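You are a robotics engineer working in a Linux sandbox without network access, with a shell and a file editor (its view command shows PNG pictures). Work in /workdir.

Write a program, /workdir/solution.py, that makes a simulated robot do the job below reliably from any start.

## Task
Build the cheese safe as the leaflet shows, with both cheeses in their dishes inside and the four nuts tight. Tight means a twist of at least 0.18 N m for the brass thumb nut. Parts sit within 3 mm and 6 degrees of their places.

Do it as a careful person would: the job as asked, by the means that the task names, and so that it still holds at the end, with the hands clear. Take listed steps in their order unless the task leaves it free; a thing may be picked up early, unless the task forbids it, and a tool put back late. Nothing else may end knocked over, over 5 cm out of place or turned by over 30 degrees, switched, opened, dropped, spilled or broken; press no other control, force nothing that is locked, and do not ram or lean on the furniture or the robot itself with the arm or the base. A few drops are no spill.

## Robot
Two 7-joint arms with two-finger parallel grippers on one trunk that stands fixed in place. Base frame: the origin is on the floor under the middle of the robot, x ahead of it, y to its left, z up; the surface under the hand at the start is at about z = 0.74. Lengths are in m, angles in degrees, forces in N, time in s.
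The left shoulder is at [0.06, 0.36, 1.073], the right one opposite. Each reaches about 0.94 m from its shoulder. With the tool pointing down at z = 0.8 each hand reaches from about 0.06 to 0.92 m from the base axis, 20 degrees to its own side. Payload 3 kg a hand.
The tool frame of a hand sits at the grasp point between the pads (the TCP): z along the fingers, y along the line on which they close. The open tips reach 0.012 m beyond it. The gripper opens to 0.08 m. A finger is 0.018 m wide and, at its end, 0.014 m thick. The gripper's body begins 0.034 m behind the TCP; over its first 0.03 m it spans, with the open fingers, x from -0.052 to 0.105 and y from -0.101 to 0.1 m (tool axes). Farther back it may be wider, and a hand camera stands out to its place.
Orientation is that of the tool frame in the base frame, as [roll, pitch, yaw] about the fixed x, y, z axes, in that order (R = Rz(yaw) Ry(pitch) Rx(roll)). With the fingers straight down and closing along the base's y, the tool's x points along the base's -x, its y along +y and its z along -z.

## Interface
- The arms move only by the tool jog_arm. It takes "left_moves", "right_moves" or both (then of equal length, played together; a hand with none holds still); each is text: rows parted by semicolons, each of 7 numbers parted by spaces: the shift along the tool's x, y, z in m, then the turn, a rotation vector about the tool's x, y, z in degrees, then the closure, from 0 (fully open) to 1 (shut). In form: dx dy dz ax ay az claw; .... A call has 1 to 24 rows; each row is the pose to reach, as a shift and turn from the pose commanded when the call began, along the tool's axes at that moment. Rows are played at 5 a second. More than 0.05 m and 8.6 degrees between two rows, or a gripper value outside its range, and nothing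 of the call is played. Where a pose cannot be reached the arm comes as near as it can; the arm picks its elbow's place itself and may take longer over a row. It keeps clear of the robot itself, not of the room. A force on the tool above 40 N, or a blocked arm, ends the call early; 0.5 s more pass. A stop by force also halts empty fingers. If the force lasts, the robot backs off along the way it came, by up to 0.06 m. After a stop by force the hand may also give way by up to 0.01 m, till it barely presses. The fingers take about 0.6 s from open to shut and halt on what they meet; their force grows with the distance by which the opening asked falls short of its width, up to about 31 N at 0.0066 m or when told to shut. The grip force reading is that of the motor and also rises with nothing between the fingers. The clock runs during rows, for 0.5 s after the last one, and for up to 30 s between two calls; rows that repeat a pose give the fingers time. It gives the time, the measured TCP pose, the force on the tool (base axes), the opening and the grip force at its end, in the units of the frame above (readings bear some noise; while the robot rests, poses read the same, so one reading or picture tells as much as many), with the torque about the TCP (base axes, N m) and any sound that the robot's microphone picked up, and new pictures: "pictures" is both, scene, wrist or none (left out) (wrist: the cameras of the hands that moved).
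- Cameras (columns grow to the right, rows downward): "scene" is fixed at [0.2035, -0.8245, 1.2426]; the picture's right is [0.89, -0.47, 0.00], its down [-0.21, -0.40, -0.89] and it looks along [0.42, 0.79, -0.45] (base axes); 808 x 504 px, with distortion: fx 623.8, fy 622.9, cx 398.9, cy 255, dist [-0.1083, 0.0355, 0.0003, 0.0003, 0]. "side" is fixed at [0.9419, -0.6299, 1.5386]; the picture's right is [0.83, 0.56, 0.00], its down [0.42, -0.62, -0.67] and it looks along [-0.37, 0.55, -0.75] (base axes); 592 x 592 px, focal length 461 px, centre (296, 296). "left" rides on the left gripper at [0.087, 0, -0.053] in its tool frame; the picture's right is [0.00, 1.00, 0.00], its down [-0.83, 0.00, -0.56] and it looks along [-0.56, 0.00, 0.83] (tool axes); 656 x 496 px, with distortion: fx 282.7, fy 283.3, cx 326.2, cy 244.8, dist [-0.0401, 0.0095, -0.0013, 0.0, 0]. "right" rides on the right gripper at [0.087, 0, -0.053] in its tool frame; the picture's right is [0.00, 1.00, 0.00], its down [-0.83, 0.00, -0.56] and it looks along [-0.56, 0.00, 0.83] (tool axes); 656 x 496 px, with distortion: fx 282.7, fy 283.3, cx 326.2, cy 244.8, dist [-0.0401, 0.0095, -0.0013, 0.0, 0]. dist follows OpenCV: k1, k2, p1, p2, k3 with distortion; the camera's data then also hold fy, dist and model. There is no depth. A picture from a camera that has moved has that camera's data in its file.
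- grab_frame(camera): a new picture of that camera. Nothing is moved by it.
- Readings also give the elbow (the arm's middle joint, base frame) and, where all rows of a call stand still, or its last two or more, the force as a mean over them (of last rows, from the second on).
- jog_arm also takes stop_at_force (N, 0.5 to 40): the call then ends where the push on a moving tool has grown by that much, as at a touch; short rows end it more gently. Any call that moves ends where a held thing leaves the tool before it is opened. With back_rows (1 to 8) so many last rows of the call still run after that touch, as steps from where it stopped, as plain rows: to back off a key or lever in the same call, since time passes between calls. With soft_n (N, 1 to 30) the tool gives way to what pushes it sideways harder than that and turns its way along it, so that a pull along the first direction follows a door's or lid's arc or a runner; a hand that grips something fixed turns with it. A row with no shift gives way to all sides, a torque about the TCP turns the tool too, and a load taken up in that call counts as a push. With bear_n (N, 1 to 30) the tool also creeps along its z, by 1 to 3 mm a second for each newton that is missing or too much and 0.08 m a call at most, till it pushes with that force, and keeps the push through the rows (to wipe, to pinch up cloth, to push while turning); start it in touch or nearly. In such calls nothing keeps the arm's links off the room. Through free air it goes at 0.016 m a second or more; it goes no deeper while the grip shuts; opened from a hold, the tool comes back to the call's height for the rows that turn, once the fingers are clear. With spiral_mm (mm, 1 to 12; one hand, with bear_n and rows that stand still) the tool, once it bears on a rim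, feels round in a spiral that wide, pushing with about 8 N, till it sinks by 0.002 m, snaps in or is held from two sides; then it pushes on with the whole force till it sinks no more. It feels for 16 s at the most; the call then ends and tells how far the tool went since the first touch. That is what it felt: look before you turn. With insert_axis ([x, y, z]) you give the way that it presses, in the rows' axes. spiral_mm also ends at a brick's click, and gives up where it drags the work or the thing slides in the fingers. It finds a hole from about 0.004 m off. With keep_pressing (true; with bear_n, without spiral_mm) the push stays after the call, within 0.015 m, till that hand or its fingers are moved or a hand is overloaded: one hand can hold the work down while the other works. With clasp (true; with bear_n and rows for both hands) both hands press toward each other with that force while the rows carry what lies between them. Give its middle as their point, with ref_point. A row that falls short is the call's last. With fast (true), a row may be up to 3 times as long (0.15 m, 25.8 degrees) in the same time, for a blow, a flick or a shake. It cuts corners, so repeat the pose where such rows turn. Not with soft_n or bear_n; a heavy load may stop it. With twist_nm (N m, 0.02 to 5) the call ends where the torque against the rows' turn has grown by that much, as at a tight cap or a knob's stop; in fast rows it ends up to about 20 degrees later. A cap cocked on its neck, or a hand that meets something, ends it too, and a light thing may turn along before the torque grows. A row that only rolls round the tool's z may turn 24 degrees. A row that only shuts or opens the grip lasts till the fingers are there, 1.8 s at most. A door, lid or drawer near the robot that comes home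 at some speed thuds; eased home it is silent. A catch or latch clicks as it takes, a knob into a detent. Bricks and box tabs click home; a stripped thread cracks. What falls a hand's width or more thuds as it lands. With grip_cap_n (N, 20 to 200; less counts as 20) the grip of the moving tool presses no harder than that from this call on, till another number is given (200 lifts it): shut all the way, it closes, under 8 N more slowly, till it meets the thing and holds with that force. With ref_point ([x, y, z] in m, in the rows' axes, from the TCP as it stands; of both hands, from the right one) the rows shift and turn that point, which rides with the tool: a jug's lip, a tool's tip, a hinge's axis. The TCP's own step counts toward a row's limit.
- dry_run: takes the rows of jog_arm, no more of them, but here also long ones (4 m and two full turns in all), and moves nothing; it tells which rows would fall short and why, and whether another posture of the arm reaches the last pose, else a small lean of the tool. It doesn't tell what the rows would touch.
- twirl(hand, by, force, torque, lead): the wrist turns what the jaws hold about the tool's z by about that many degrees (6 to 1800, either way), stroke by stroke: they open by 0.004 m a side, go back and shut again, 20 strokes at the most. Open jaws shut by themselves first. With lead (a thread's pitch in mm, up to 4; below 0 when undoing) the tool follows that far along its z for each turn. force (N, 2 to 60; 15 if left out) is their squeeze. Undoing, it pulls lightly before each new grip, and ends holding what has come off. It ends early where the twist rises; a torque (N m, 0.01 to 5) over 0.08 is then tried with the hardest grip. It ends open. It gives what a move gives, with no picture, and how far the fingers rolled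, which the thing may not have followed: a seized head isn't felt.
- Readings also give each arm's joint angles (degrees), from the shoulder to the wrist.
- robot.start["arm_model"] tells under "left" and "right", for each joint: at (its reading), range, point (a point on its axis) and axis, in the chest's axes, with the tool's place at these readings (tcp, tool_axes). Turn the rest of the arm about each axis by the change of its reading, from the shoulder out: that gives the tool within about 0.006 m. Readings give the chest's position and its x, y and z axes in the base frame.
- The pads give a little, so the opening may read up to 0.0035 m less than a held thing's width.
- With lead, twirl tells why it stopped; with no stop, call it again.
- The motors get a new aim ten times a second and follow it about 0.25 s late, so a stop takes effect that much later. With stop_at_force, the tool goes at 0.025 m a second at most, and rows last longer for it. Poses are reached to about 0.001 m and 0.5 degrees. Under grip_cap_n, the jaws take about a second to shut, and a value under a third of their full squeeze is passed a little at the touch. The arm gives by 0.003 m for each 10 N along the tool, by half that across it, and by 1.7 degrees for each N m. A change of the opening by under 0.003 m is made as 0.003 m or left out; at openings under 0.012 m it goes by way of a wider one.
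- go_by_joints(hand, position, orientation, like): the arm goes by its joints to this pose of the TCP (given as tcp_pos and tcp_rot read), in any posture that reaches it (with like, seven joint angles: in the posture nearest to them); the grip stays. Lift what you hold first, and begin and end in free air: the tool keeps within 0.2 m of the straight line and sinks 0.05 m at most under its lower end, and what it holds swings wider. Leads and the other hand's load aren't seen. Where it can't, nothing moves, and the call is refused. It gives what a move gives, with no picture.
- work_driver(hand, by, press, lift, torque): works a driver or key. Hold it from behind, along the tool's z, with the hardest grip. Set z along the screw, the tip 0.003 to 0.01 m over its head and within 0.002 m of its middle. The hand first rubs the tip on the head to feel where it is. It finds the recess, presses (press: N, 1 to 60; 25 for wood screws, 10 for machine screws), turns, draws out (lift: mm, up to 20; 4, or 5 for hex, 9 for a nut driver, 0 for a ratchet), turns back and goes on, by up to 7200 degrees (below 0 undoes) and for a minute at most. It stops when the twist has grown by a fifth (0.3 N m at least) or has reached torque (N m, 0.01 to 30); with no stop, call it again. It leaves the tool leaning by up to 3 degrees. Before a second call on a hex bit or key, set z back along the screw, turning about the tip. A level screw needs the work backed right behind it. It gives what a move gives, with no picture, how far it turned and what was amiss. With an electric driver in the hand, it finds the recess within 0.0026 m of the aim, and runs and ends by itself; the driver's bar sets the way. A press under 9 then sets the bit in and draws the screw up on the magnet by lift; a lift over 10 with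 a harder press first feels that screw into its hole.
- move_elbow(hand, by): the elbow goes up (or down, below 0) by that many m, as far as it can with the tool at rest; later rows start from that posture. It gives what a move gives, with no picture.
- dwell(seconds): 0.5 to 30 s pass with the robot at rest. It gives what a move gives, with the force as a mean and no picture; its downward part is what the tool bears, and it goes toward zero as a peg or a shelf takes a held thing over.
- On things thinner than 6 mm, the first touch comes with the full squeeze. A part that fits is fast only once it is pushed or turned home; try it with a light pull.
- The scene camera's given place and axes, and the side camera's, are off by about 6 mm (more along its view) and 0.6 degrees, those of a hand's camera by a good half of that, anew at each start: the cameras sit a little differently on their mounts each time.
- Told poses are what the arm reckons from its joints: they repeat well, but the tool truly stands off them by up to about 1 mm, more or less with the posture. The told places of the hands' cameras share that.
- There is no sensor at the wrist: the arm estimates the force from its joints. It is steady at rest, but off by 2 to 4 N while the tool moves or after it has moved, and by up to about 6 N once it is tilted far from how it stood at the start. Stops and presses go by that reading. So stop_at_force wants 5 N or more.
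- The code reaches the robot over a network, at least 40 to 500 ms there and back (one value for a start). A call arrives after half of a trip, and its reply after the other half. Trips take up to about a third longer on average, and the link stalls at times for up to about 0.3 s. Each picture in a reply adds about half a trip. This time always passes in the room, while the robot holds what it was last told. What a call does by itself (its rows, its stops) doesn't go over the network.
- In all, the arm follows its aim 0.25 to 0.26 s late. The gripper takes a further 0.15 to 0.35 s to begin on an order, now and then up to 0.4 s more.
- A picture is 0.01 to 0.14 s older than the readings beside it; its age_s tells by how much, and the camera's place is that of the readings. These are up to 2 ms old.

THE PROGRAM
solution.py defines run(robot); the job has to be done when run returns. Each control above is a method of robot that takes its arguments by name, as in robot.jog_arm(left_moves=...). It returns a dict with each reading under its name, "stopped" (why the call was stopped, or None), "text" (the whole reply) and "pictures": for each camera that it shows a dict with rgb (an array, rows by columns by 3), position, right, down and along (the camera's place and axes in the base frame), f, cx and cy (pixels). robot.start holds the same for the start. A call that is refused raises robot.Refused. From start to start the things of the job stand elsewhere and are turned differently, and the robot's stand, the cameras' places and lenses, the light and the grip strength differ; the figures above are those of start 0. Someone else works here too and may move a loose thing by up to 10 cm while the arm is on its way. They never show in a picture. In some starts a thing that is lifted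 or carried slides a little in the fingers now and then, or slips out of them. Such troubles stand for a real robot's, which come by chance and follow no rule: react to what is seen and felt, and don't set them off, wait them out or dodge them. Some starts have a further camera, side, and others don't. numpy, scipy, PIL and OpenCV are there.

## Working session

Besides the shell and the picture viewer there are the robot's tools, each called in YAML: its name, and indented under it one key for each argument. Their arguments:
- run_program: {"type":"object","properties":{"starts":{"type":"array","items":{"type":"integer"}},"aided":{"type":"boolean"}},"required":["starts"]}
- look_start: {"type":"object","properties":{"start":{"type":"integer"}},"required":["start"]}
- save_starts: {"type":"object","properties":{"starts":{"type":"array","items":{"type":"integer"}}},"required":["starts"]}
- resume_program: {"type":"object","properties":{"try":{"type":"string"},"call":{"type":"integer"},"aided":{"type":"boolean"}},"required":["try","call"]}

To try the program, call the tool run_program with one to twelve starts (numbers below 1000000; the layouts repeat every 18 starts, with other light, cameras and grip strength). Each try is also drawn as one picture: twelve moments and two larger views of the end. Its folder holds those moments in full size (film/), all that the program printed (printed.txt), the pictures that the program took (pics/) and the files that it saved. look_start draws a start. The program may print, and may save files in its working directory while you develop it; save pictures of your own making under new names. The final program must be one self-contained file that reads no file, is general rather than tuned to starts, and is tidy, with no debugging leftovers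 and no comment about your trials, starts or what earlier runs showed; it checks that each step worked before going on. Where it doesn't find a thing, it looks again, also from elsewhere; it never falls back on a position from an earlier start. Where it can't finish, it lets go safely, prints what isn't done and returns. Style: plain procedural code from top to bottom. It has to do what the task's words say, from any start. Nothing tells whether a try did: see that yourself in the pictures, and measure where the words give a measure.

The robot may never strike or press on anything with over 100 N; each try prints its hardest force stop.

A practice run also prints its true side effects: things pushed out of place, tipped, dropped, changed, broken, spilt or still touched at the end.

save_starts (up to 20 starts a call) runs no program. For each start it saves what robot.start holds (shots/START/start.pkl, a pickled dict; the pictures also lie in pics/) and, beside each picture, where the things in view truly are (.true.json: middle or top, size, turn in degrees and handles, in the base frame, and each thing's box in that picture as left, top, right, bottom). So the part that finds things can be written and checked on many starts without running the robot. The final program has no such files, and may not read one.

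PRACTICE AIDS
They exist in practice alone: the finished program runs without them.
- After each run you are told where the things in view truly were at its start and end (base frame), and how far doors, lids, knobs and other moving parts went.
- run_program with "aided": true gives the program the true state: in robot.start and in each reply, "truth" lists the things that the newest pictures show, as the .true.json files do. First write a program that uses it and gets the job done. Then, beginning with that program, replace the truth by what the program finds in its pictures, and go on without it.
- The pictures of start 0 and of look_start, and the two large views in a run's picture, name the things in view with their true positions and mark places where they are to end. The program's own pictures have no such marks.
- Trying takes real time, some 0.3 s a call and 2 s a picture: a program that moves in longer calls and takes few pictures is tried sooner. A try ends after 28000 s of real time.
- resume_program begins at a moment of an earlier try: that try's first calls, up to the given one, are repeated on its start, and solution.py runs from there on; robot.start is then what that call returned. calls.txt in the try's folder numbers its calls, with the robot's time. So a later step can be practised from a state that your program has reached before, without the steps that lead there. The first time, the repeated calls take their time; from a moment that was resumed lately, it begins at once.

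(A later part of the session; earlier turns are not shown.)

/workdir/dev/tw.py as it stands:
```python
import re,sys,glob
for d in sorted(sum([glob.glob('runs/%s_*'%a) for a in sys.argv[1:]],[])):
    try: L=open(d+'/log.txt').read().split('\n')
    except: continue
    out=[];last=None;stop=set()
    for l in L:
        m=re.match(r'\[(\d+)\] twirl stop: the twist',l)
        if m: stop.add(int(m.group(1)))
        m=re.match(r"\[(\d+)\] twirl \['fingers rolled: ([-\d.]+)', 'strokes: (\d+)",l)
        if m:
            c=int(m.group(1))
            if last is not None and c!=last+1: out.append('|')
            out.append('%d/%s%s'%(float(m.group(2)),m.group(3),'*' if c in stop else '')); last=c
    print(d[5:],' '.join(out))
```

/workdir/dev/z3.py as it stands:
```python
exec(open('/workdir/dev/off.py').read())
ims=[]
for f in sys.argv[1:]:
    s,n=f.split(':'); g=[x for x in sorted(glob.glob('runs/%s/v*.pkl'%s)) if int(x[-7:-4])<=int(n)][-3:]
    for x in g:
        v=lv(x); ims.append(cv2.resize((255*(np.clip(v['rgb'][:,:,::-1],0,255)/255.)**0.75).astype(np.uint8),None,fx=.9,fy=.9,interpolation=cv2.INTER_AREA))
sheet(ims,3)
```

run_program:
  starts: [704,705,707,710,711,714,716,719,702,708,717,703]

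```text
start 704: the program ran to its end; ended at 1349 s after 367 calls; force stops 0; side effects: none; picture: runs/045_start704/film.png
truly, at the start (base frame, m): cheese safe base middle [0.615, 0.044, 0.813], turned 102.0 degrees; corner post middle [0.369, 0.293, 0.802], turned -64.0 degrees; corner post middle [0.394, 0.241, 0.802], turned -64.0 degrees; corner post middle [0.42, 0.189, 0.802], turned 26.0 degrees; corner post middle [0.445, 0.136, 0.802], turned 116.0 degrees; gauze panel middle [0.596, 0.336, 0.798], turned -92.0 degrees; gauze panel middle [0.644, 0.335, 0.798], turned -92.0 degrees; gauze panel middle [0.692, 0.333, 0.798], turned -92.0 degrees; back board middle [0.74, 0.332, 0.798], turned -92.0 degrees; small cured cheese middle [0.417, -0.386, 0.759], turned -117.0 degrees; small cured cheese middle [0.475, -0.266, 0.759], turned 64.0 degrees; cheese safe roof middle [0.675, -0.364, 0.758], turned -21.0 degrees; brass thumb nut middle [0.497, -0.175, 0.748], turned 18.0 degrees; brass thumb nut middle [0.659, -0.198, 0.748], turned 68.0 degrees; brass thumb nut middle [0.731, -0.155, 0.748], turned 32.0 degrees; brass thumb nut middle [0.669, -0.141, 0.748], turned 165.0 degrees
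truly, at the end (base frame, m): cheese safe base middle [0.613, 0.043, 0.813], turned 102.0 degrees; corner post middle [0.676, 0.14, 0.812], turned -168.0 degrees; corner post middle [0.516, 0.106, 0.812], turned -78.0 degrees; corner post middle [0.551, -0.056, 0.812], turned 12.0 degrees; corner post middle [0.711, -0.02, 0.812], turned 103.0 degrees; gauze panel middle [0.631, -0.038, 0.814], turned -167.0 degrees; gauze panel middle [0.596, 0.123, 0.814], turned 12.0 degrees; gauze panel middle [0.693, 0.06, 0.814], turned -78.0 degrees; back board middle [0.534, 0.025, 0.814], turned -78.0 degrees; small cured cheese middle [0.607, 0.074, 0.783], turned -52.0 degrees; small cured cheese middle [0.619, 0.011, 0.783], turned 17.0 degrees; cheese safe roof middle [0.613, 0.042, 0.88], turned 102.0 degrees; brass thumb nut middle [0.515, 0.105, 0.88], turned -16.0 degrees; brass thumb nut middle [0.551, -0.055, 0.88], turned 81.0 degrees; brass thumb nut middle [0.676, 0.14, 0.88], turned 48.0 degrees; brass thumb nut middle [0.711, -0.02, 0.88], turned 117.0 degrees
The cheese safe is built.
[46] find_again cheese [ 417.5 -384.   778. ]
[53]   -> True [ 456.6 -451.9  758.2] lean 1 []
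[241]   insert nut False [0.3 0.2 6.9] [-0.4  2.3  0.3]
END t=1349 calls 367 views 75 cpu 77

start 705: the program ran to its end; ended at 1494 s after 414 calls; force stops 0; side effects: none; picture: runs/045_start705/film.png
truly, at the start (base frame, m): cheese safe base middle [0.688, -0.065, 0.813], turned -168.0 degrees; corner post middle [0.564, 0.272, 0.802], turned -95.0 degrees; corner post middle [0.559, 0.214, 0.802], turned -95.0 degrees; corner post middle [0.554, 0.157, 0.802], turned -5.0 degrees; corner post middle [0.549, 0.099, 0.802], turned 85.0 degrees; gauze panel middle [0.703, 0.226, 0.798], turned -94.0 degrees; gauze panel middle [0.751, 0.222, 0.798], turned -94.0 degrees; gauze panel middle [0.799, 0.218, 0.798], turned -94.0 degrees; back board middle [0.847, 0.215, 0.798], turned -94.0 degrees; small cured cheese middle [0.496, -0.018, 0.759], turned 61.0 degrees; small cured cheese middle [0.512, -0.328, 0.759], turned 125.0 degrees; cheese safe roof middle [0.755, -0.432, 0.758], turned -94.0 degrees; brass thumb nut middle [0.591, -0.245, 0.748], turned -172.0 degrees; brass thumb nut middle [0.704, -0.225, 0.748], turned 160.0 degrees; brass thumb nut middle [0.805, -0.24, 0.748], turned -141.0 degrees; brass thumb nut middle [0.858, 0.016, 0.748], turned -91.0 degrees
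truly, at the end (base frame, m): cheese safe base middle [0.446, -0.083, 0.813], turned -168.0 degrees; corner post middle [0.543, -0.146, 0.812], turned 102.0 degrees; corner post middle [0.383, -0.181, 0.812], turned 14.0 degrees; corner post middle [0.348, -0.02, 0.812], turned -78.0 degrees; corner post middle [0.508, 0.015, 0.812], turned -169.0 degrees; gauze panel middle [0.464, -0.163, 0.814], turned -168.0 degrees; gauze panel middle [0.366, -0.101, 0.814], turned -78.0 degrees; gauze panel middle [0.526, -0.066, 0.814], turned -78.0 degrees; back board middle [0.429, -0.002, 0.814], turned -168.0 degrees; small cured cheese middle [0.479, -0.077, 0.783], turned 74.0 degrees; small cured cheese middle [0.414, -0.091, 0.783], turned 81.0 degrees; cheese safe roof middle [0.445, -0.084, 0.88], turned -168.0 degrees; brass thumb nut middle [0.383, -0.181, 0.88], turned 174.0 degrees; brass thumb nut middle [0.544, -0.146, 0.88], turned 175.0 degrees; brass thumb nut middle [0.348, -0.021, 0.88], turned -134.0 degrees; brass thumb nut middle [0.508, 0.014, 0.88], turned -63.0 degrees
The cheese safe is built.
[26] ease cheese lean 0 -> 0 cost 1.5
[54] ease nut lean 0 -> 0 cost 9.0
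[93] find_again cheese [ 512.  -327.5  778. ]
[102]   -> True [ 523.5 -263.4  758. ] lean 0 []
[366]   insert nut False [0.4 0.2 7.1] [ 0.3 -1.4  0.3]
END t=1494 calls 414 views 80 cpu 84

start 707: the program ran to its end; ended at 1565 s after 410 calls; force stops 0; side effects: none; picture: runs/045_start707/film.png
truly, at the start (base frame, m): cheese safe base middle [0.693, 0.042, 0.813], turned -13.0 degrees; corner post middle [0.411, 0.375, 0.802], turned -87.0 degrees; corner post middle [0.413, 0.317, 0.802], turned -87.0 degrees; corner post middle [0.416, 0.259, 0.802], turned 3.0 degrees; corner post middle [0.419, 0.201, 0.802], turned 93.0 degrees; gauze panel middle [0.651, 0.31, 0.798], turned -101.0 degrees; gauze panel middle [0.698, 0.301, 0.798], turned -101.0 degrees; gauze panel middle [0.745, 0.291, 0.798], turned -101.0 degrees; back board middle [0.792, 0.282, 0.798], turned -101.0 degrees; small cured cheese middle [0.397, -0.084, 0.759], turned -46.0 degrees; small cured cheese middle [0.61, -0.171, 0.759], turned 95.0 degrees; cheese safe roof middle [0.719, -0.373, 0.758], turned 145.0 degrees; brass thumb nut middle [0.522, -0.099, 0.748], turned 34.0 degrees; brass thumb nut middle [0.341, -0.369, 0.748], turned -80.0 degrees; brass thumb nut middle [0.731, -0.113, 0.748], turned -61.0 degrees; brass thumb nut middle [0.53, 0.187, 0.748], turned -129.0 degrees
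truly, at the end (base frame, m): cheese safe base middle [0.571, 0.06, 0.813], turned -14.0 degrees; corner post middle [0.631, -0.04, 0.812], turned 76.0 degrees; corner post middle [0.511, 0.159, 0.812], turned -105.0 degrees; corner post middle [0.472, 0.0, 0.812], turned -15.0 degrees; corner post middle [0.67, 0.12, 0.812], turned 166.0 degrees; gauze panel middle [0.552, -0.02, 0.814], turned -14.0 degrees; gauze panel middle [0.651, 0.04, 0.814], turned -104.0 degrees; gauze panel middle [0.492, 0.08, 0.814], turned -104.0 degrees; back board middle [0.591, 0.139, 0.814], turned -14.0 degrees; small cured cheese middle [0.603, 0.054, 0.783], turned -13.0 degrees; small cured cheese middle [0.541, 0.069, 0.783], turned -159.0 degrees; cheese safe roof middle [0.571, 0.06, 0.88], turned -14.0 degrees; brass thumb nut middle [0.671, 0.12, 0.88], turned 2.0 degrees; brass thumb nut middle [0.472, 0.001, 0.88], turned -64.0 degrees; brass thumb nut middle [0.512, 0.16, 0.88], turned -112.0 degrees; brass thumb nut middle [0.631, -0.039, 0.88], turned -112.0 degrees
The cheese safe is built.
[27] ease nut lean 0 -> 0 cost 5.1
[52] SLIP base 6.1s [array([566.2,  59.4, 782.4])]
[60] find_again cheese [396.5 -83.5 778. ]
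[67]   -> True [407.1 -33.4 758. ] lean 1 []
[383] tighten nut FAILED
[388] twirl STOPPED the arm has no room for the strokes
END t=1565 calls 410 views 80 cpu 82

start 710: the program ran to its end; ended at 1508 s after 415 calls; force stops 0; side effects: none; picture: runs/045_start710/film.png
truly, at the start (base frame, m): cheese safe base middle [0.411, 0.037, 0.813], turned 110.0 degrees; corner post middle [0.442, 0.409, 0.802], turned -90.0 degrees; corner post middle [0.442, 0.351, 0.802], turned -90.0 degrees; corner post middle [0.441, 0.293, 0.802], turned 0.0 degrees; corner post middle [0.441, 0.235, 0.802], turned 90.0 degrees; gauze panel middle [0.633, 0.308, 0.798], turned -118.0 degrees; gauze panel middle [0.676, 0.286, 0.798], turned -118.0 degrees; gauze panel middle [0.718, 0.264, 0.798], turned -118.0 degrees; back board middle [0.761, 0.242, 0.798], turned -118.0 degrees; small cured cheese middle [0.684, 0.071, 0.759], turned -109.0 degrees; small cured cheese middle [0.467, -0.361, 0.759], turned 70.0 degrees; cheese safe roof middle [0.659, -0.282, 0.758], turned -100.0 degrees; brass thumb nut middle [0.64, -0.449, 0.748], turned 22.0 degrees; brass thumb nut middle [0.358, -0.157, 0.748], turned -41.0 degrees; brass thumb nut middle [0.728, -0.126, 0.748], turned -31.0 degrees; brass thumb nut middle [0.635, -0.027, 0.748], turned -93.0 degrees
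truly, at the end (base frame, m): cheese safe base middle [0.411, 0.037, 0.813], turned 110.0 degrees; corner post middle [0.306, 0.086, 0.812], turned -70.0 degrees; corner post middle [0.46, 0.142, 0.812], turned -161.0 degrees; corner post middle [0.362, -0.069, 0.812], turned 20.0 degrees; corner post middle [0.516, -0.012, 0.812], turned 111.0 degrees; gauze panel middle [0.383, 0.113, 0.814], turned -160.0 degrees; gauze panel middle [0.44, -0.041, 0.814], turned -160.0 degrees; gauze panel middle [0.334, 0.008, 0.814], turned -70.0 degrees; back board middle [0.489, 0.065, 0.814], turned -70.0 degrees; small cured cheese middle [0.422, 0.006, 0.783], turned -119.0 degrees; small cured cheese middle [0.399, 0.068, 0.783], turned 60.0 degrees; cheese safe roof middle [0.411, 0.036, 0.88], turned -70.0 degrees; brass thumb nut middle [0.361, -0.068, 0.88], turned 64.0 degrees; brass thumb nut middle [0.46, 0.142, 0.88], turned -81.0 degrees; brass thumb nut middle [0.516, -0.013, 0.88], turned 91.0 degrees; brass thumb nut middle [0.306, 0.086, 0.88], turned -151.0 degrees
The cheese safe is built.
[303] SLIP nut 3.9s [array([ 729.2, -126.1,  970.9])]
[306] find_again nut [ 729.3 -126.1  971.8]
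[313]   -> True [ 758.7 -144.3  747.5] lean 178 []
[313] ease nut lean 178 -> 108 cost 9.2
[328] find_again nut [ 676.1 -256.9  751.7]
[335]   -> True [ 680.8 -245.7  751. ] lean 92 []
END t=1508 calls 415 views 84 cpu 135

start 711: the program ran to its end; ended at 1412 s after 388 calls; force stops 0; side effects: none; picture: runs/045_start711/film.png
truly, at the start (base frame, m): cheese safe base middle [0.637, 0.106, 0.813], turned -75.0 degrees; corner post middle [0.424, 0.415, 0.802], turned -85.0 degrees; corner post middle [0.429, 0.357, 0.802], turned -85.0 degrees; corner post middle [0.434, 0.299, 0.802], turned 5.0 degrees; corner post middle [0.439, 0.241, 0.802], turned 95.0 degrees; gauze panel middle [0.636, 0.346, 0.798], turned -87.0 degrees; gauze panel middle [0.684, 0.349, 0.798], turned -87.0 degrees; gauze panel middle [0.732, 0.351, 0.798], turned -87.0 degrees; back board middle [0.78, 0.353, 0.798], turned -87.0 degrees; small cured cheese middle [0.443, 0.128, 0.759], turned -105.0 degrees; small cured cheese middle [0.689, -0.321, 0.759], turned 135.0 degrees; cheese safe roof middle [0.723, -0.147, 0.758], turned -91.0 degrees; brass thumb nut middle [0.423, -0.282, 0.748], turned -151.0 degrees; brass thumb nut middle [0.415, -0.017, 0.748], turned 33.0 degrees; brass thumb nut middle [0.797, 0.065, 0.748], turned -175.0 degrees; brass thumb nut middle [0.844, 0.358, 0.748], turned -55.0 degrees
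truly, at the end (base frame, m): cheese safe base middle [0.518, 0.087, 0.813], turned -75.0 degrees; corner post middle [0.575, 0.188, 0.812], turned -164.0 degrees; corner post middle [0.418, 0.145, 0.812], turned -74.0 degrees; corner post middle [0.46, -0.014, 0.812], turned 15.0 degrees; corner post middle [0.619, 0.029, 0.812], turned 107.0 degrees; gauze panel middle [0.497, 0.166, 0.814], turned 15.0 degrees; gauze panel middle [0.54, 0.007, 0.814], turned -165.0 degrees; gauze panel middle [0.439, 0.066, 0.814], turned -75.0 degrees; back board middle [0.596, 0.109, 0.814], turned -75.0 degrees; small cured cheese middle [0.51, 0.12, 0.783], turned -75.0 degrees; small cured cheese middle [0.525, 0.056, 0.783], turned 105.0 degrees; cheese safe roof middle [0.518, 0.086, 0.88], turned -75.0 degrees; brass thumb nut middle [0.46, -0.013, 0.88], turned -77.0 degrees; brass thumb nut middle [0.618, 0.03, 0.88], turned -16.0 degrees; brass thumb nut middle [0.576, 0.188, 0.88], turned 137.0 degrees; brass thumb nut middle [0.417, 0.145, 0.88], turned -163.0 degrees
The cheese safe is built.
[27] ease cheese lean 0 -> 0 cost 2.4
[43] ease nut lean 0 -> 0 cost 4.6
END t=1412 calls 388 views 75 cpu 57

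start 714: the program ran to its end; ended at 1425 s after 365 calls; force stops 0; side effects: none; picture: runs/045_start714/film.png
truly, at the start (base frame, m): cheese safe base middle [0.587, 0.098, 0.813], turned -5.0 degrees; corner post middle [0.57, 0.434, 0.802], turned -87.0 degrees; corner post middle [0.573, 0.376, 0.802], turned -87.0 degrees; corner post middle [0.575, 0.318, 0.802], turned 3.0 degrees; corner post middle [0.578, 0.26, 0.802], turned 93.0 degrees; gauze panel middle [0.695, 0.344, 0.798], turned -73.0 degrees; gauze panel middle [0.741, 0.358, 0.798], turned -73.0 degrees; gauze panel middle [0.786, 0.372, 0.798], turned -73.0 degrees; back board middle [0.832, 0.387, 0.798], turned -73.0 degrees; small cured cheese middle [0.554, -0.174, 0.759], turned 90.0 degrees; small cured cheese middle [0.572, -0.341, 0.759], turned 51.0 degrees; cheese safe roof middle [0.765, -0.17, 0.758], turned -92.0 degrees; brass thumb nut middle [0.459, -0.113, 0.748], turned 123.0 degrees; brass thumb nut middle [0.455, -0.184, 0.748], turned 73.0 degrees; brass thumb nut middle [0.838, 0.132, 0.748], turned -66.0 degrees; brass thumb nut middle [0.58, -0.109, 0.748], turned -178.0 degrees
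truly, at the end (base frame, m): cheese safe base middle [0.508, 0.096, 0.813], turned -6.0 degrees; corner post middle [0.598, 0.169, 0.812], turned 175.0 degrees; corner post middle [0.435, 0.185, 0.812], turned -96.0 degrees; corner post middle [0.418, 0.022, 0.812], turned -6.0 degrees; corner post middle [0.582, 0.006, 0.812], turned 84.0 degrees; gauze panel middle [0.5, 0.014, 0.814], turned -6.0 degrees; gauze panel middle [0.589, 0.087, 0.814], turned -95.0 degrees; gauze panel middle [0.426, 0.104, 0.814], turned -96.0 degrees; back board middle [0.517, 0.176, 0.814], turned -6.0 degrees; small cured cheese middle [0.476, 0.1, 0.783], turned -156.0 degrees; small cured cheese middle [0.541, 0.092, 0.783], turned 74.0 degrees; cheese safe roof middle [0.508, 0.095, 0.88], turned -6.0 degrees; brass thumb nut middle [0.434, 0.186, 0.88], turned 127.0 degrees; brass thumb nut middle [0.582, 0.006, 0.88], turned 49.0 degrees; brass thumb nut middle [0.597, 0.17, 0.88], turned -166.0 degrees; brass thumb nut middle [0.418, 0.022, 0.88], turned 164.0 degrees
The cheese safe is built.

END t=1425 calls 365 views 71 cpu 52

start 716: the program ran to its end; ended at 1453 s after 378 calls; force stops 0; side effects: none; picture: runs/045_start716/film.png
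truly, at the start (base frame, m): cheese safe base middle [0.682, -0.042, 0.813], turned -6.0 degrees; corner post middle [0.433, 0.31, 0.802], turned -78.0 degrees; corner post middle [0.445, 0.254, 0.802], turned -78.0 degrees; corner post middle [0.457, 0.197, 0.802], turned 12.0 degrees; corner post middle [0.47, 0.14, 0.802], turned 102.0 degrees; gauze panel middle [0.603, 0.304, 0.798], turned -101.0 degrees; gauze panel middle [0.65, 0.295, 0.798], turned -101.0 degrees; gauze panel middle [0.697, 0.286, 0.798], turned -101.0 degrees; back board middle [0.744, 0.276, 0.798], turned -101.0 degrees; small cured cheese middle [0.302, -0.236, 0.759], turned 129.0 degrees; small cured cheese middle [0.403, -0.1, 0.759], turned -15.0 degrees; cheese safe roof middle [0.683, -0.272, 0.758], turned -89.0 degrees; brass thumb nut middle [0.526, -0.533, 0.748], turned -129.0 degrees; brass thumb nut middle [0.445, -0.252, 0.748], turned 9.0 degrees; brass thumb nut middle [0.821, 0.252, 0.748], turned -120.0 degrees; brass thumb nut middle [0.518, -0.005, 0.748], turned 12.0 degrees
truly, at the end (base frame, m): cheese safe base middle [0.581, -0.023, 0.813], turned -5.0 degrees; corner post middle [0.657, -0.112, 0.812], turned 84.0 degrees; corner post middle [0.507, 0.065, 0.812], turned -94.0 degrees; corner post middle [0.493, -0.098, 0.812], turned -6.0 degrees; corner post middle [0.671, 0.052, 0.812], turned 176.0 degrees; gauze panel middle [0.575, -0.106, 0.814], turned -5.0 degrees; gauze panel middle [0.664, -0.031, 0.814], turned -95.0 degrees; gauze panel middle [0.501, -0.016, 0.814], turned -95.0 degrees; back board middle [0.589, 0.058, 0.814], turned -5.0 degrees; small cured cheese middle [0.614, -0.026, 0.783], turned -116.0 degrees; small cured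 cheese middle [0.55, -0.019, 0.783], turned 9.0 degrees; cheese safe roof middle [0.581, -0.023, 0.88], turned 175.0 degrees; brass thumb nut middle [0.67, 0.052, 0.88], turned -105.0 degrees; brass thumb nut middle [0.493, -0.098, 0.88], turned 6.0 degrees; brass thumb nut middle [0.507, 0.066, 0.88], turned 138.0 degrees; brass thumb nut middle [0.656, -0.111, 0.88], turned -17.0 degrees
The cheese safe is built.
[26] ease nut lean 0 -> 0 cost 4.0
[281]   insert nut False [ 0.6 -0.1  6.9] [-0.7  1.  -1.1]
END t=1453 calls 378 views 74 cpu 53

start 719: the program ran to its end; ended at 1442 s after 402 calls; force stops 0; side effects: none; picture: runs/045_start719/film.png
truly, at the start (base frame, m): cheese safe base middle [0.665, -0.078, 0.813], turned -88.0 degrees; corner post middle [0.567, 0.288, 0.802], turned -95.0 degrees; corner post middle [0.562, 0.23, 0.802], turned -95.0 degrees; corner post middle [0.557, 0.172, 0.802], turned -5.0 degrees; corner post middle [0.551, 0.114, 0.802], turned 85.0 degrees; gauze panel middle [0.699, 0.248, 0.798], turned -113.0 degrees; gauze panel middle [0.743, 0.229, 0.798], turned -113.0 degrees; gauze panel middle [0.787, 0.211, 0.798], turned -113.0 degrees; back board middle [0.832, 0.192, 0.798], turned -113.0 degrees; small cured cheese middle [0.495, -0.154, 0.759], turned 133.0 degrees; small cured cheese middle [0.665, -0.532, 0.759], turned -129.0 degrees; cheese safe roof middle [0.719, -0.331, 0.758], turned -96.0 degrees; brass thumb nut middle [0.444, -0.4, 0.748], turned 66.0 degrees; brass thumb nut middle [0.536, -0.609, 0.748], turned -48.0 degrees; brass thumb nut middle [0.468, -0.245, 0.748], turned -9.0 degrees; brass thumb nut middle [0.812, 0.049, 0.748], turned -37.0 degrees
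truly, at the end (base frame, m): cheese safe base middle [0.567, -0.04, 0.813], turned -88.0 degrees; corner post middle [0.651, -0.118, 0.812], turned 92.0 degrees; corner post middle [0.488, -0.125, 0.812], turned 2.0 degrees; corner post middle [0.482, 0.039, 0.812], turned -88.0 degrees; corner post middle [0.645, 0.045, 0.812], turned -178.0 degrees; gauze panel middle [0.57, -0.122, 0.814], turned -178.0 degrees; gauze panel middle [0.564, 0.041, 0.814], turned 2.0 degrees; gauze panel middle [0.485, -0.043, 0.814], turned -88.0 degrees; back board middle [0.648, -0.037, 0.814], turned -88.0 degrees; small cured cheese middle [0.568, -0.074, 0.783], turned 180.0 degrees; small cured cheese middle [0.566, -0.007, 0.783], turned -67.0 degrees; cheese safe roof middle [0.567, -0.04, 0.88], turned -88.0 degrees; brass thumb nut middle [0.488, -0.124, 0.88], turned 85.0 degrees; brass thumb nut middle [0.646, 0.045, 0.88], turned -9.0 degrees; brass thumb nut middle [0.651, -0.119, 0.88], turned -7.0 degrees; brass thumb nut middle [0.482, 0.039, 0.88], turned -130.0 degrees
The cheese safe is built.
[26] ease cheese lean 0 -> 0 cost 2.0
[56] ease nut lean 0 -> 0 cost 8.6
[177]   insert post False [-0.1 -0.  32.2] [1.5 0.5 0.8]
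END t=1442 calls 402 views 76 cpu 56

start 702: the program ran to its end; ended at 1448 s after 411 calls; force stops 0; side effects: none; picture: runs/045_start702/film.png
truly, at the start (base frame, m): cheese safe base middle [0.648, 0.02, 0.813], turned -86.0 degrees; corner post middle [0.528, 0.373, 0.802], turned -98.0 degrees; corner post middle [0.52, 0.316, 0.802], turned -98.0 degrees; corner post middle [0.512, 0.258, 0.802], turned -8.0 degrees; corner post middle [0.503, 0.201, 0.802], turned 82.0 degrees; gauze panel middle [0.747, 0.24, 0.798], turned -79.0 degrees; gauze panel middle [0.794, 0.249, 0.798], turned -79.0 degrees; gauze panel middle [0.841, 0.258, 0.798], turned -79.0 degrees; back board middle [0.888, 0.267, 0.798], turned -79.0 degrees; small cured cheese middle [0.576, -0.201, 0.759], turned 151.0 degrees; small cured cheese middle [0.618, -0.286, 0.759], turned 86.0 degrees; cheese safe roof middle [0.795, -0.26, 0.758], turned -90.0 degrees; brass thumb nut middle [0.454, -0.313, 0.748], turned 54.0 degrees; brass thumb nut middle [0.645, -0.432, 0.748], turned -113.0 degrees; brass thumb nut middle [0.846, -0.058, 0.748], turned 8.0 degrees; brass thumb nut middle [0.848, 0.02, 0.748], turned 100.0 degrees
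truly, at the end (base frame, m): cheese safe base middle [0.506, 0.018, 0.813], turned -86.0 degrees; corner post middle [0.593, -0.059, 0.812], turned 94.0 degrees; corner post middle [0.419, 0.095, 0.812], turned -86.0 degrees; corner post middle [0.429, -0.069, 0.812], turned 3.0 degrees; corner post middle [0.583, 0.104, 0.812], turned -177.0 degrees; gauze panel middle [0.511, -0.064, 0.814], turned -177.0 degrees; gauze panel middle [0.501, 0.099, 0.814], turned 3.0 degrees; gauze panel middle [0.425, 0.012, 0.814], turned -87.0 degrees; back board middle [0.588, 0.023, 0.814], turned -86.0 degrees; small cured cheese middle [0.504, 0.05, 0.783], turned -175.0 degrees; small cured cheese middle [0.508, -0.016, 0.783], turned 14.0 degrees; cheese safe roof middle [0.507, 0.017, 0.88], turned -86.0 degrees; brass thumb nut middle [0.593, -0.059, 0.88], turned 71.0 degrees; brass thumb nut middle [0.429, -0.069, 0.88], turned -97.0 degrees; brass thumb nut middle [0.419, 0.094, 0.88], turned 38.0 degrees; brass thumb nut middle [0.583, 0.104, 0.88], turned 38.0 degrees
The cheese safe is built.
[38] ease nut lean 0 -> 0 cost 6.0
[56] ease nut lean 0 -> 0 cost 7.7
[285]   insert nut False [ 0.6 -0.1  7.3] [-1.1 -1.4  0.9]
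[339]   insert nut False [0.6 0.  6.7] [-2.7 -0.5  0.5]
END t=1448 calls 411 views 77 cpu 54

start 708: the program ran to its end; ended at 2828 s after 690 calls; force stops 0; side effects: none; picture: runs/045_start708/film.png
truly, at the start (base frame, m): cheese safe base middle [0.723, 0.225, 0.813], turned -89.0 degrees; corner post middle [0.619, 0.593, 0.802], turned -95.0 degrees; corner post middle [0.614, 0.535, 0.802], turned -95.0 degrees; corner post middle [0.609, 0.477, 0.802], turned -5.0 degrees; corner post middle [0.604, 0.419, 0.802], turned 85.0 degrees; gauze panel middle [0.709, 0.492, 0.798], turned -101.0 degrees; gauze panel middle [0.756, 0.483, 0.798], turned -101.0 degrees; gauze panel middle [0.803, 0.473, 0.798], turned -101.0 degrees; back board middle [0.85, 0.464, 0.798], turned -101.0 degrees; small cured cheese middle [0.492, -0.275, 0.759], turned 16.0 degrees; small cured cheese middle [0.576, 0.067, 0.759], turned -141.0 degrees; cheese safe roof middle [0.76, -0.203, 0.758], turned -85.0 degrees; brass thumb nut middle [0.655, -0.39, 0.748], turned -24.0 degrees; brass thumb nut middle [0.615, -0.217, 0.748], turned -55.0 degrees; brass thumb nut middle [0.78, 0.089, 0.748], turned 140.0 degrees; brass thumb nut middle [0.752, 0.036, 0.748], turned -96.0 degrees
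truly, at the end (base frame, m): cheese safe base middle [0.509, 0.088, 0.813], turned -91.0 degrees; corner post middle [0.592, 0.169, 0.812], turned 177.0 degrees; corner post middle [0.428, 0.171, 0.812], turned -91.0 degrees; corner post middle [0.426, 0.007, 0.812], turned -1.0 degrees; corner post middle [0.59, 0.004, 0.812], turned 89.0 degrees; gauze panel middle [0.508, 0.005, 0.814], turned -1.0 degrees; gauze panel middle [0.509, 0.171, 0.814], turned -1.0 degrees; gauze panel middle [0.591, 0.087, 0.814], turned -91.0 degrees; back board middle [0.427, 0.088, 0.814], turned -91.0 degrees; small cured cheese middle [0.506, 0.055, 0.783], turned -46.0 degrees; small cured cheese middle [0.51, 0.118, 0.783], turned -16.0 degrees; cheese safe roof middle [0.508, 0.087, 0.88], turned -91.0 degrees; brass thumb nut middle [0.59, 0.005, 0.88], turned -7.0 degrees; brass thumb nut middle [0.592, 0.169, 0.88], turned -26.0 degrees; brass thumb nut middle [0.426, 0.007, 0.88], turned 154.0 degrees; brass thumb nut middle [0.428, 0.171, 0.88], turned -145.0 degrees
The cheese safe is built.
[27] ease cheese lean 0 -> 0 cost 1.3
[33] SLIP cheese 1.7s [array([576.5,  67.1, 793.8])]
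[36] grasp failed cheese
[36] find_again cheese [576.1  66.8 778. ]
[43]   -> True [575.7  66.6 758.5] lean 1 []
[43] ease cheese lean 1 -> 0 cost 1.4
END t=2828 calls 690 views 167 cpu 927

start 717: the program ran to its end; ended at 1465 s after 382 calls; force stops 0; side effects: none; picture: runs/045_start717/film.png
truly, at the start (base frame, m): cheese safe base middle [0.495, -0.011, 0.813], turned -104.0 degrees; corner post middle [0.569, 0.338, 0.802], turned -115.0 degrees; corner post middle [0.544, 0.285, 0.802], turned -115.0 degrees; corner post middle [0.52, 0.233, 0.802], turned -25.0 degrees; corner post middle [0.496, 0.18, 0.802], turned 65.0 degrees; gauze panel middle [0.692, 0.254, 0.798], turned -114.0 degrees; gauze panel middle [0.735, 0.234, 0.798], turned -114.0 degrees; gauze panel middle [0.779, 0.215, 0.798], turned -114.0 degrees; back board middle [0.823, 0.195, 0.798], turned -114.0 degrees; small cured cheese middle [0.699, 0.003, 0.759], turned 141.0 degrees; small cured cheese middle [0.433, -0.258, 0.759], turned -30.0 degrees; cheese safe roof middle [0.744, -0.303, 0.758], turned -88.0 degrees; brass thumb nut middle [0.617, -0.504, 0.748], turned -130.0 degrees; brass thumb nut middle [0.824, -0.443, 0.748], turned 29.0 degrees; brass thumb nut middle [0.861, 0.053, 0.748], turned 176.0 degrees; brass thumb nut middle [0.7, -0.071, 0.748], turned -165.0 degrees
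truly, at the end (base frame, m): cheese safe base middle [0.454, -0.05, 0.813], turned -104.0 degrees; corner post middle [0.512, -0.151, 0.812], turned 76.0 degrees; corner post middle [0.395, 0.049, 0.812], turned -104.0 degrees; corner post middle [0.354, -0.11, 0.812], turned -16.0 degrees; corner post middle [0.553, 0.009, 0.812], turned 165.0 degrees; gauze panel middle [0.433, -0.131, 0.814], turned -14.0 degrees; gauze panel middle [0.533, -0.071, 0.814], turned -104.0 degrees; gauze panel middle [0.474, 0.029, 0.814], turned -14.0 degrees; back board middle [0.375, -0.03, 0.814], turned -104.0 degrees; small cured cheese middle [0.463, -0.017, 0.783], turned -143.0 degrees; small cured cheese middle [0.447, -0.082, 0.783], turned 0.0 degrees; cheese safe roof middle [0.453, -0.051, 0.88], turned -104.0 degrees; brass thumb nut middle [0.354, -0.11, 0.88], turned -116.0 degrees; brass thumb nut middle [0.394, 0.049, 0.88], turned 20.0 degrees; brass thumb nut middle [0.553, 0.009, 0.88], turned -128.0 degrees; brass thumb nut middle [0.513, -0.15, 0.88], turned 156.0 degrees
The cheese safe is built.
[38] ease nut lean 0 -> 0 cost 10.9
[284]   insert nut False [0.2 0.2 7.1] [-2.1 -2.4 -0.5]
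END t=1465 calls 382 views 74 cpu 50

start 703: the program ran to its end; ended at 1505 s after 392 calls; force stops 0; side effects: none; picture: runs/045_start703/film.png
truly, at the start (base frame, m): cheese safe base middle [0.688, 0.061, 0.813], turned 9.0 degrees; corner post middle [0.779, -0.302, 0.802], turned 94.0 degrees; corner post middle [0.775, -0.244, 0.802], turned 94.0 degrees; corner post middle [0.772, -0.186, 0.802], turned -176.0 degrees; corner post middle [0.768, -0.128, 0.802], turned -86.0 degrees; gauze panel middle [0.612, -0.215, 0.798], turned 85.0 degrees; gauze panel middle [0.564, -0.211, 0.798], turned 85.0 degrees; gauze panel middle [0.516, -0.207, 0.798], turned 85.0 degrees; back board middle [0.469, -0.203, 0.798], turned 85.0 degrees; small cured cheese middle [0.846, 0.24, 0.759], turned 5.0 degrees; small cured cheese middle [0.752, 0.396, 0.759], turned -49.0 degrees; cheese safe roof middle [0.576, 0.326, 0.758], turned -88.0 degrees; brass thumb nut middle [0.746, 0.243, 0.748], turned -163.0 degrees; brass thumb nut middle [0.694, 0.488, 0.748], turned -6.0 degrees; brass thumb nut middle [0.511, 0.089, 0.748], turned -43.0 degrees; brass thumb nut middle [0.388, -0.206, 0.748], turned -127.0 degrees
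truly, at the end (base frame, m): cheese safe base middle [0.586, 0.024, 0.813], turned 11.0 degrees; corner post middle [0.683, -0.041, 0.812], turned 101.0 degrees; corner post middle [0.521, -0.071, 0.812], turned 11.0 degrees; corner post middle [0.651, 0.121, 0.812], turned -171.0 degrees; corner post middle [0.491, 0.089, 0.812], turned -79.0 degrees; gauze panel middle [0.507, 0.009, 0.814], turned 101.0 degrees; gauze panel middle [0.667, 0.04, 0.814], turned 101.0 degrees; gauze panel middle [0.571, 0.105, 0.814], turned 11.0 degrees; back board middle [0.603, -0.056, 0.814], turned 11.0 degrees; small cured cheese middle [0.556, 0.018, 0.783], turned -119.0 degrees; small cured cheese middle [0.619, 0.03, 0.783], turned -68.0 degrees; cheese safe roof middle [0.586, 0.024, 0.88], turned 11.0 degrees; brass thumb nut middle [0.521, -0.072, 0.88], turned 140.0 degrees; brass thumb nut middle [0.49, 0.089, 0.88], turned -84.0 degrees; brass thumb nut middle [0.651, 0.12, 0.88], turned -53.0 degrees; brass thumb nut middle [0.682, -0.041, 0.88], turned -27.0 degrees
The cheese safe is built.
[26] ease nut lean 0 -> 0 cost 3.9
[54] ease nut lean 0 -> 0 cost 6.0
END t=1505 calls 392 views 74 cpu 53
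```

```bash
cd /workdir && python3 dev/tw.py 045 | cut -c1-170; cut -c1-110 runs/045_start708/events.txt | tail -n +7 | head -90
```

```text
045_start702 1040/7 900/6 249/4* | 1080/7 900/6 184/4* | 1080/7 900/6 223/4* | 1070/7 890/6 223/4* | 145/5* | 22/2* | 39/2* | 23/2*
045_start703 1070/7 900/6 184/4* | 1080/7 900/6 222/4* | 1070/7 890/6 223/4* | 1070/7 900/6 184/4* | 189/5* | 39/2* | 200/5* | 120/4*
045_start704 1050/7 900/6 223/4* | 1050/7 900/6 223/4* | 1080/7 900/6 223/4* | 1070/7 900/6 223/4* | 11/2* | 42/2* | 11/2* | 1/2*
045_start705 1050/7 890/6 249/4* | 1090/7 900/6 149/3* | 1080/7 900/6 223/4* | 1040/7 900/6 249/4* | 2/2* | 11/2* | 0/2* | 22/2*
045_start707 1050/7 900/6 249/4* | 1070/7 900/6 223/4* | 1050/7 900/6 267/4* | 1040/7 910/6 223/4* | 1/2* | 11/2* | 329/5 | 352/9 2/5 | 180/4* | 22/2*
045_start708 1070/7 900/6 184/4* | 1040/7 900/6 275/4* | 1080/7 900/6 185/4* | 1040/7 900/6 274/4* | 0/2* | 2/2* | 22/2* | 2/2*
045_start710 1040/7 900/6 249/4* | 1050/7 900/6 239/4* | 1040/7 900/6 249/4* | 1050/7 900/6 267/4* | 1/2* | 1/2* | 21/2* | 23/2*
045_start711 1040/7 900/6 249/4* | 1070/7 900/6 250/4* | 1080/7 900/6 224/4* | 1040/7 900/6 249/4* | 11/2* | 2/2* | 2/2* | 12/2*
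045_start714 1080/7 890/6 223/4* | 1050/7 890/6 249/4* | 1040/7 900/6 275/4* | 1080/7 900/6 185/4* | 22/2* | 0/2* | 2/2* | 46/2*
045_start716 1070/7 900/6 209/4* | 1040/7 900/6 249/4* | 1050/7 900/6 224/4* | 1080/7 900/6 185/4* | 2/2* | 12/2* | 11/2* | 39/2*
045_start717 1040/7 900/6 249/4* | 1090/7 900/6 213/4* | 1080/7 900/6 184/4* | 1040/7 900/6 275/4* | 22/2* | 0/2* | 2/2* | 2/2*
045_start719 1040/7 900/6 235/4* | 1070/7 900/6 249/4* | 1050/7 930/6 184/4* | 1060/7 900/6 224/4* | 2/2* | 2/2* | 12/2* | 18/2*
[46] find_again cheese [575.8  66.9 777.5]
[53]   -> True [531.4  96.5 760.2] lean 2 []
[53] ease cheese lean 2 -> 0 cost 1.8
[68] SLIP cheese 13.4s [array([ 540.1, -128.9,  789.9])]
[70] find_again cheese [ 540.4 -130.5  800.2]
[77]   -> True [ 539.4 -129.3  758.6] lean 0 []
[77] ease cheese lean 0 -> 0 cost 2.0
[95] ease nut lean 0 -> 0 cost 5.7
[150] SLIP cheese 5.0s [array([ 534.3,  -86.2, 1020.1])]
[153] find_again cheese [ 534.1  -86.3 1034.4]
[162]   -> True [ 615.1 -134.5  759.1] lean 1 []
[370] SLIP nut 4.4s [array([699. , -49.9, 950.7])]
[373] find_again nut [699.  -49.8 951.5]
[380]   -> True [719.7  -1.9 748.3] lean 178 []
[380] ease nut lean 178 -> 108 cost 9.2
[397] find_again nut [ 572.3 -129.8  752.1]
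[437]   -> True [594.4  12.  888.3] lean 2 []
[443] find_again nut [594.5  12.3 896.3]
[482]   -> True [594.1  12.7 888.4] lean 2 []
[490] SLIP nut 1.7s [array([590.1,  14.8, 924.6])]
[493] grasp failed nut
[493] find_again nut [589.5  14.9 896.4]
[500] scan_wide
[516]   -> True [823.7 411.3 779.1] lean 48 []
[519] find_again nut [829.5 410.1 784.5]
[540]   -> True [ 582.3 -129.9  752. ] lean 91 []
[540] ease nut lean 91 -> 18 cost 11.0
[558] find_again nut [ 517.4 -149.7  758.1]
[567]   -> True [ 522.6 -148.8  750.6] lean 8 []
[599] SLIP nut 2.5s [array([ 615.7, -216.3,  791. ])]
[602] grasp failed nut
[602] find_again nut [ 616.1 -216.9  756. ]
[609]   -> True [ 618.3 -216.9  748.4] lean 0 []
```

```bash
cd /workdir && tail -n +7 runs/045_start707/events.txt | cut -c1-120; grep -E "^(37[6-9]|38[0-9]|39[0-9])\b" runs/045_start707/track.txt | cut -c1-170; grep -E "^(4[7-9]|5[0-5])\b" runs/045_start707/track.txt | cut -c1-170; grep -n "\[38[0-9]\]" runs/045_start707/log.txt | cut -c1-150
```

```text
[393] tighten nut FAILED
377 move l t=1364.8 p [669.8 117.6 907.1] rot [-179.6   -0.1  113.2] w 45.0 F [0.3 0.7 1.5] elbow [ 282  303 1306] q [ 10  30  14 102  -9  49 -40]
378 lower l t=1366.2 p [668.8 116.7 887.8] rot [179.6   0.  113.2] w 45.0 F [ 0.5 -0.1  1.2] elbow [ 287  301 1300] q [ 10  32  13 103 -10  46 -39]
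379 tighten l t=1397.0 p [669.9 118.1 888.7] rot [-179.6   -0.3  -38.1] w 40.6 F [0.2 1.3 0. ] elbow [ 312  366 1281] q [ -13   39   40  102  -31   51 -177]
380 set_fingers l t=1398.8 p [669.8 118.  888.7] rot [-179.6   -0.3  -38.1] w 44.5 F [0.1 1.2 0.1] elbow [ 312  366 1281] q [ -13   39   40  102  -31   51 -177]
381 move l t=1400.0 p [669.7 118.3 918.7] rot [-179.6   -0.4  -38.1] w 44.5 F [ 0.9  0.7 -0.3] elbow [ 301  366 1293] q [ -15   36   42  101  -29   54 -178]
382 move l t=1401.6 p [ 588.    44.2 1009.8] rot [-179.8    0.2  -38. ] w 79.6 F [0.  0.1 1.6] elbow [ 240  342 1345] q [ -15   22   51  107  -20   60 -174]
384 move l t=1406.4 p [670.  117.8 908.4] rot [-179.7   -0.1  113.5] w 44.5 F [0.7 0.5 0.8] elbow [ 286  314 1304] q [  5  31  19 102 -12  50 -37]
385 move l t=1407.2 p [670.1 117.7 908.2] rot [-179.7   -0.1  113.4] w 44.5 F [1.  1.  0.8] elbow [ 286  314 1304] q [  5  31  19 102 -12  50 -37]
386 lower l t=1408.6 p [670.  117.2 889. ] rot [179.6  -0.1 113.3] w 44.5 F [0.2 1.4 1.8] elbow [ 292  312 1298] q [  6  32  18 102 -14  47 -36]
387 tighten l t=1468.1 p [670.4 120.8 890.4] rot [-179.8    0.1  -88.8] w 39.5 F [ 0.3  0.2 -0.2] elbow [ 357  482 1132] q [ -37   78   84   97  -79   82 -210]
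388 tighten l t=1493.5 p [670.4 120.8 890.4] rot [180.    0.  -88.8] w 26.5 F [0.  0.8 0.1] elbow [ 358  482 1129] q [ -37   78   84   97  -79   83 -210]
389 unwind l t=1496.3 p [670.4 120.9 890.6] rot [-179.8    0.1   -0.8] w 45.5 F [1.  1.  1.5] elbow [ 355  476 1151] q [ -36   73   80   97  -74   79 -123]
390 set_fingers l t=1497.5 p [670.5 120.9 890.5] rot [-179.8    0.1   -1. ] w 45.5 F [1.4 1.1 1.4] elbow [ 355  476 1151] q [ -36   73   80   97  -74   79 -123]
391 move l t=1498.5 p [670.1 121.  920. ] rot [-179.8    0.1   -1. ] w 45.5 F [0.5 0.  0.9] elbow [ 352  477 1162] q [ -37   72   83   97  -73   81 -123]
392 move l t=1500.1 p [ 592.6   59.4 1010. ] rot [180.   -0.2  -1. ] w 80.1 F [0.3 0.6 0. ] elbow [ 338  466 1207] q [ -37   66   92  104  -66   86 -114]
394 move l t=1504.3 p [670.3 119.5 909.4] rot [-179.8   -0.1  113.8] w 45.0 F [-0.7  1.1  2.3] elbow [ 343  455 1205] q [-34  61  72  98 -62  71 -12]
395 lower l t=1505.9 p [671.1 118.5 888.8] rot [179.9   0.3 113.2] w 45.0 F [0.1 0.5 1.4] elbow [ 348  457 1194] q [-34  63  71  98 -64  69 -11]
396 tighten l t=1532.2 p [671.3 118.  888.3] rot [180.    0.1 113. ] w 38.7 F [-1.2  0.6  0.6] elbow [ 330  407 1251] q [-24  48  55 100 -45  58 -19]
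397 set_fingers l t=1533.8 p [671.3 118.  888.3] rot [180.    0.1 113. ] w 44.7 F [-1.1  0.6  0.6] elbow [ 330  407 1251] q [-24  48  55 100 -45  58 -19]
398 move l t=1535.0 p [671.1 118.6 918.6] rot [180.    0.1 113. ] w 44.7 F [ 0.1  1.2 -1.1] elbow [ 320  407 1265] q [-25  45  57 100 -43  60 -20]
399 move l t=1536.5 p [ 560.4   78.5 1009.9] rot [179.9   0.1 113. ] w 79.8 F [0.6 0.8 0.7] elbow [ 237  405 1344] q [-40  28  76 116 -31  60 -16]
47 move l t=113.8 p [ 696.7   64.5 1010. ] rot [179.9   0.   76.4] w 80.1 F [1.3 1.5 0.4] elbow [ 300  324 1292] q [ -3  36  37  84 -22  68 -67]
49 move l t=116.0 p [692.3  42.4 802.6] rot [-179.7    0.1   77. ] w 29.6 F [0.9 0.1 1.1] elbow [ 352  301 1206] q [  4  53  28  86 -30  50 -60]
50 lower l t=117.8 p [692.7  41.5 777.2] rot [179.8   0.1  76.5] w 29.6 F [1.9 0.2 1.2] elbow [ 358  298 1192] q [  5  56  27  85 -31  47 -60]
51 set_fingers l t=119.4 p [692.4  41.6 777.3] rot [179.9   0.1  76.5] w 9.1 F [0.1 1.  2. ] elbow [ 358  298 1192] q [  5  55  27  85 -31  47 -60]
52 move l t=125.5 p [566.2  59.4 782.4] rot [179.2   0.2  76.5] w 0.0 F [0.5 1.5 1. ] elbow [ 315  318 1273] q [  0  39  29 116 -35  32 -50]
53 set_fingers l t=127.1 p [566.2  59.7 782.2] rot [179.2   0.2  76.5] w 29.9 F [0.6 0.7 0.6] elbow [ 315  319 1273] q [  0  39  29 116 -35  32 -50]
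54 move l t=128.1 p [565.8  59.7 812.6] rot [179.2   0.2  76.5] w 29.9 F [ 0.  -0.4  0. ] elbow [ 301  324 1290] q [ -2  35  32 118 -32  35 -51]
55 move l t=130.1 p [ 568.6   82.2 1009.6] rot [179.7   0.1  76.5] w 80.1 F [0.4 0.3 1.5] elbow [ 195  334 1369] q [-14  12  45 117 -10  55 -68]
226:[383]    fit find_safe/roof_outline share 0.87 d [-0.5  0.2 -0.9] rot [ 0.   0.  -0.1] at [570.2  58.5 871.1]
227:[383]    fit find_safe/tips_outline share 0.00 d [0. 0. 0.] rot [0. 0. 0.] at [570.   58.2 739.1]
228:[383]    fit tighten/nut_outline share 0.83 d [ 0.2 -0.   0.2] rot [0. 0. 0.] at [669.5 117.6 888.2]
229:[383] EVENT tighten nut FAILED
230:[383] CHECKPOINT tighten nut t=1402
231:[387] twirl ['fingers rolled: 352.0', 'strokes: 9']
232:[388] EVENT twirl STOPPED the arm has no room for the strokes
233:[388] twirl ['fingers rolled: 2.0', 'strokes: 5']
```

```bash
cd /workdir && export OMP_NUM_THREADS=1 && awk -F'[][]' '$2>=380 && $2<=545' runs/045_start708/log.txt | grep -v "find_safe\|genexpr\|STRAIGHTEN\|out of reach" | cut -c1-130 | head -60; ls runs/045_start708/v*.pkl | sed 's/.*\/v//;s/.pkl//' | awk '$1>=397 && $1<=440' | tr '\n' ' '; python3 dev/z3.py 045_start708:404 045_start708:540
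```

```text
[380]   best_fit 1.00
[380] EVENT   -> True [719.7  -1.9 748.3] lean 178 []
[380] EVENT ease nut lean 178 -> 108 cost 9.2
[380]   plan nut right 270 -155 (0, 58) 9.2 tool tilt 24 -> 47 target [ 572.4 -130.   752.6] lean 108
[384]    fit standing/<lambda> share 0.76 d [-0.3  0.1  0. ] rot [0. 0. 0.] at [720.1  -2.9 740.3]
[389] set_down nut
[397]   set_down False [12.6 -0.7 26.4]
[397] EVENT find_again nut [ 572.3 -129.8  752.1]
[397] CHECKPOINT find_again t=1198
[404]   best_fit 0.58
[404]   best_fit 0.59
[411]   best_fit 0.64
[411]   best_fit 0.63
[420]   best_fit 0.67
[420]   best_fit 0.67
[430]   best_fit 0.51
[430]   best_fit 0.64
[437]   best_fit 0.41
[437]   best_fit 0.65
[437] EVENT   -> True [594.4  12.  888.3] lean 2 []
[437]   plan nut left 270 0 (0, 0) 1.5 tool tilt 2 -> 0 target [586.4 184.5 895.4] lean 0
[443]    fit standing/<lambda> share 0.34 d [-0.2 -0.5  0. ] rot [0. 0. 0.] at [588.3  12.8 896.3]
[443] EVENT find_again nut [594.5  12.3 896.3]
[443] CHECKPOINT find_again t=1451
[450]   best_fit 0.33
[450]   best_fit 0.54
[458]   best_fit 0.46
[458]   best_fit 0.50
[467]   best_fit 0.62
[467]   best_fit 0.53
[475]   best_fit 0.36
[475]   best_fit 0.71
[482]   best_fit 0.43
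[482]   best_fit 0.59
[482] EVENT   -> True [594.1  12.7 888.4] lean 2 []
[482]   plan nut right 90 0 (0, 0) 1.6 tool tilt 2 -> 0 target [424.1  18.8 894.3] lean 0
[486]    fit standing/<lambda> share 0.47 d [-0.8 -0.   0. ] rot [0. 0. 0.] at [589.5  14.9 896.4]
[490] EVENT SLIP nut 1.7s [array([590.1,  14.8, 924.6])]
[490] stopped in row 3 (right hand): the held thing left the tool; the commanded pose is now the measured one
[493] EVENT grasp failed nut
[493] EVENT find_again nut [589.5  14.9 896.4]
[493] CHECKPOINT find_again t=1708
[500] EVENT scan_wide
[500]   best_fit 0.32
[500]   best_fit 0.73
[509]   best_fit 0.00
[509]   best_fit 0.76
[516]   best_fit 0.45
[516]   best_fit 0.89
[516] EVENT   -> True [823.7 411.3 779.1] lean 48 []
[516]   plan nut left 285 42 (0, 9) 5.3 tool tilt 6 -> 42 target [594.6 168.3 894. ] lean 0
[519]    fit standing/<lambda> share 0.31 d [-0.3 -0.   0. ] rot [0. 0. 0.] at [830.3 404.  784.5]
[519] EVENT find_again nut [829.5 410.1 784.5]
[519] CHECKPOINT find_again t=1866
[526]   best_fit 0.15
[526]   best_fit 0.74
[533]   best_fit 0.43
[533]   best_fit 0.84
[540]   best_fit 0.83
[540]   best_fit 0.52
399 401 404 407 408 410 411 413 414 416 417 419 420 423 425 430 432 434 437 
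```

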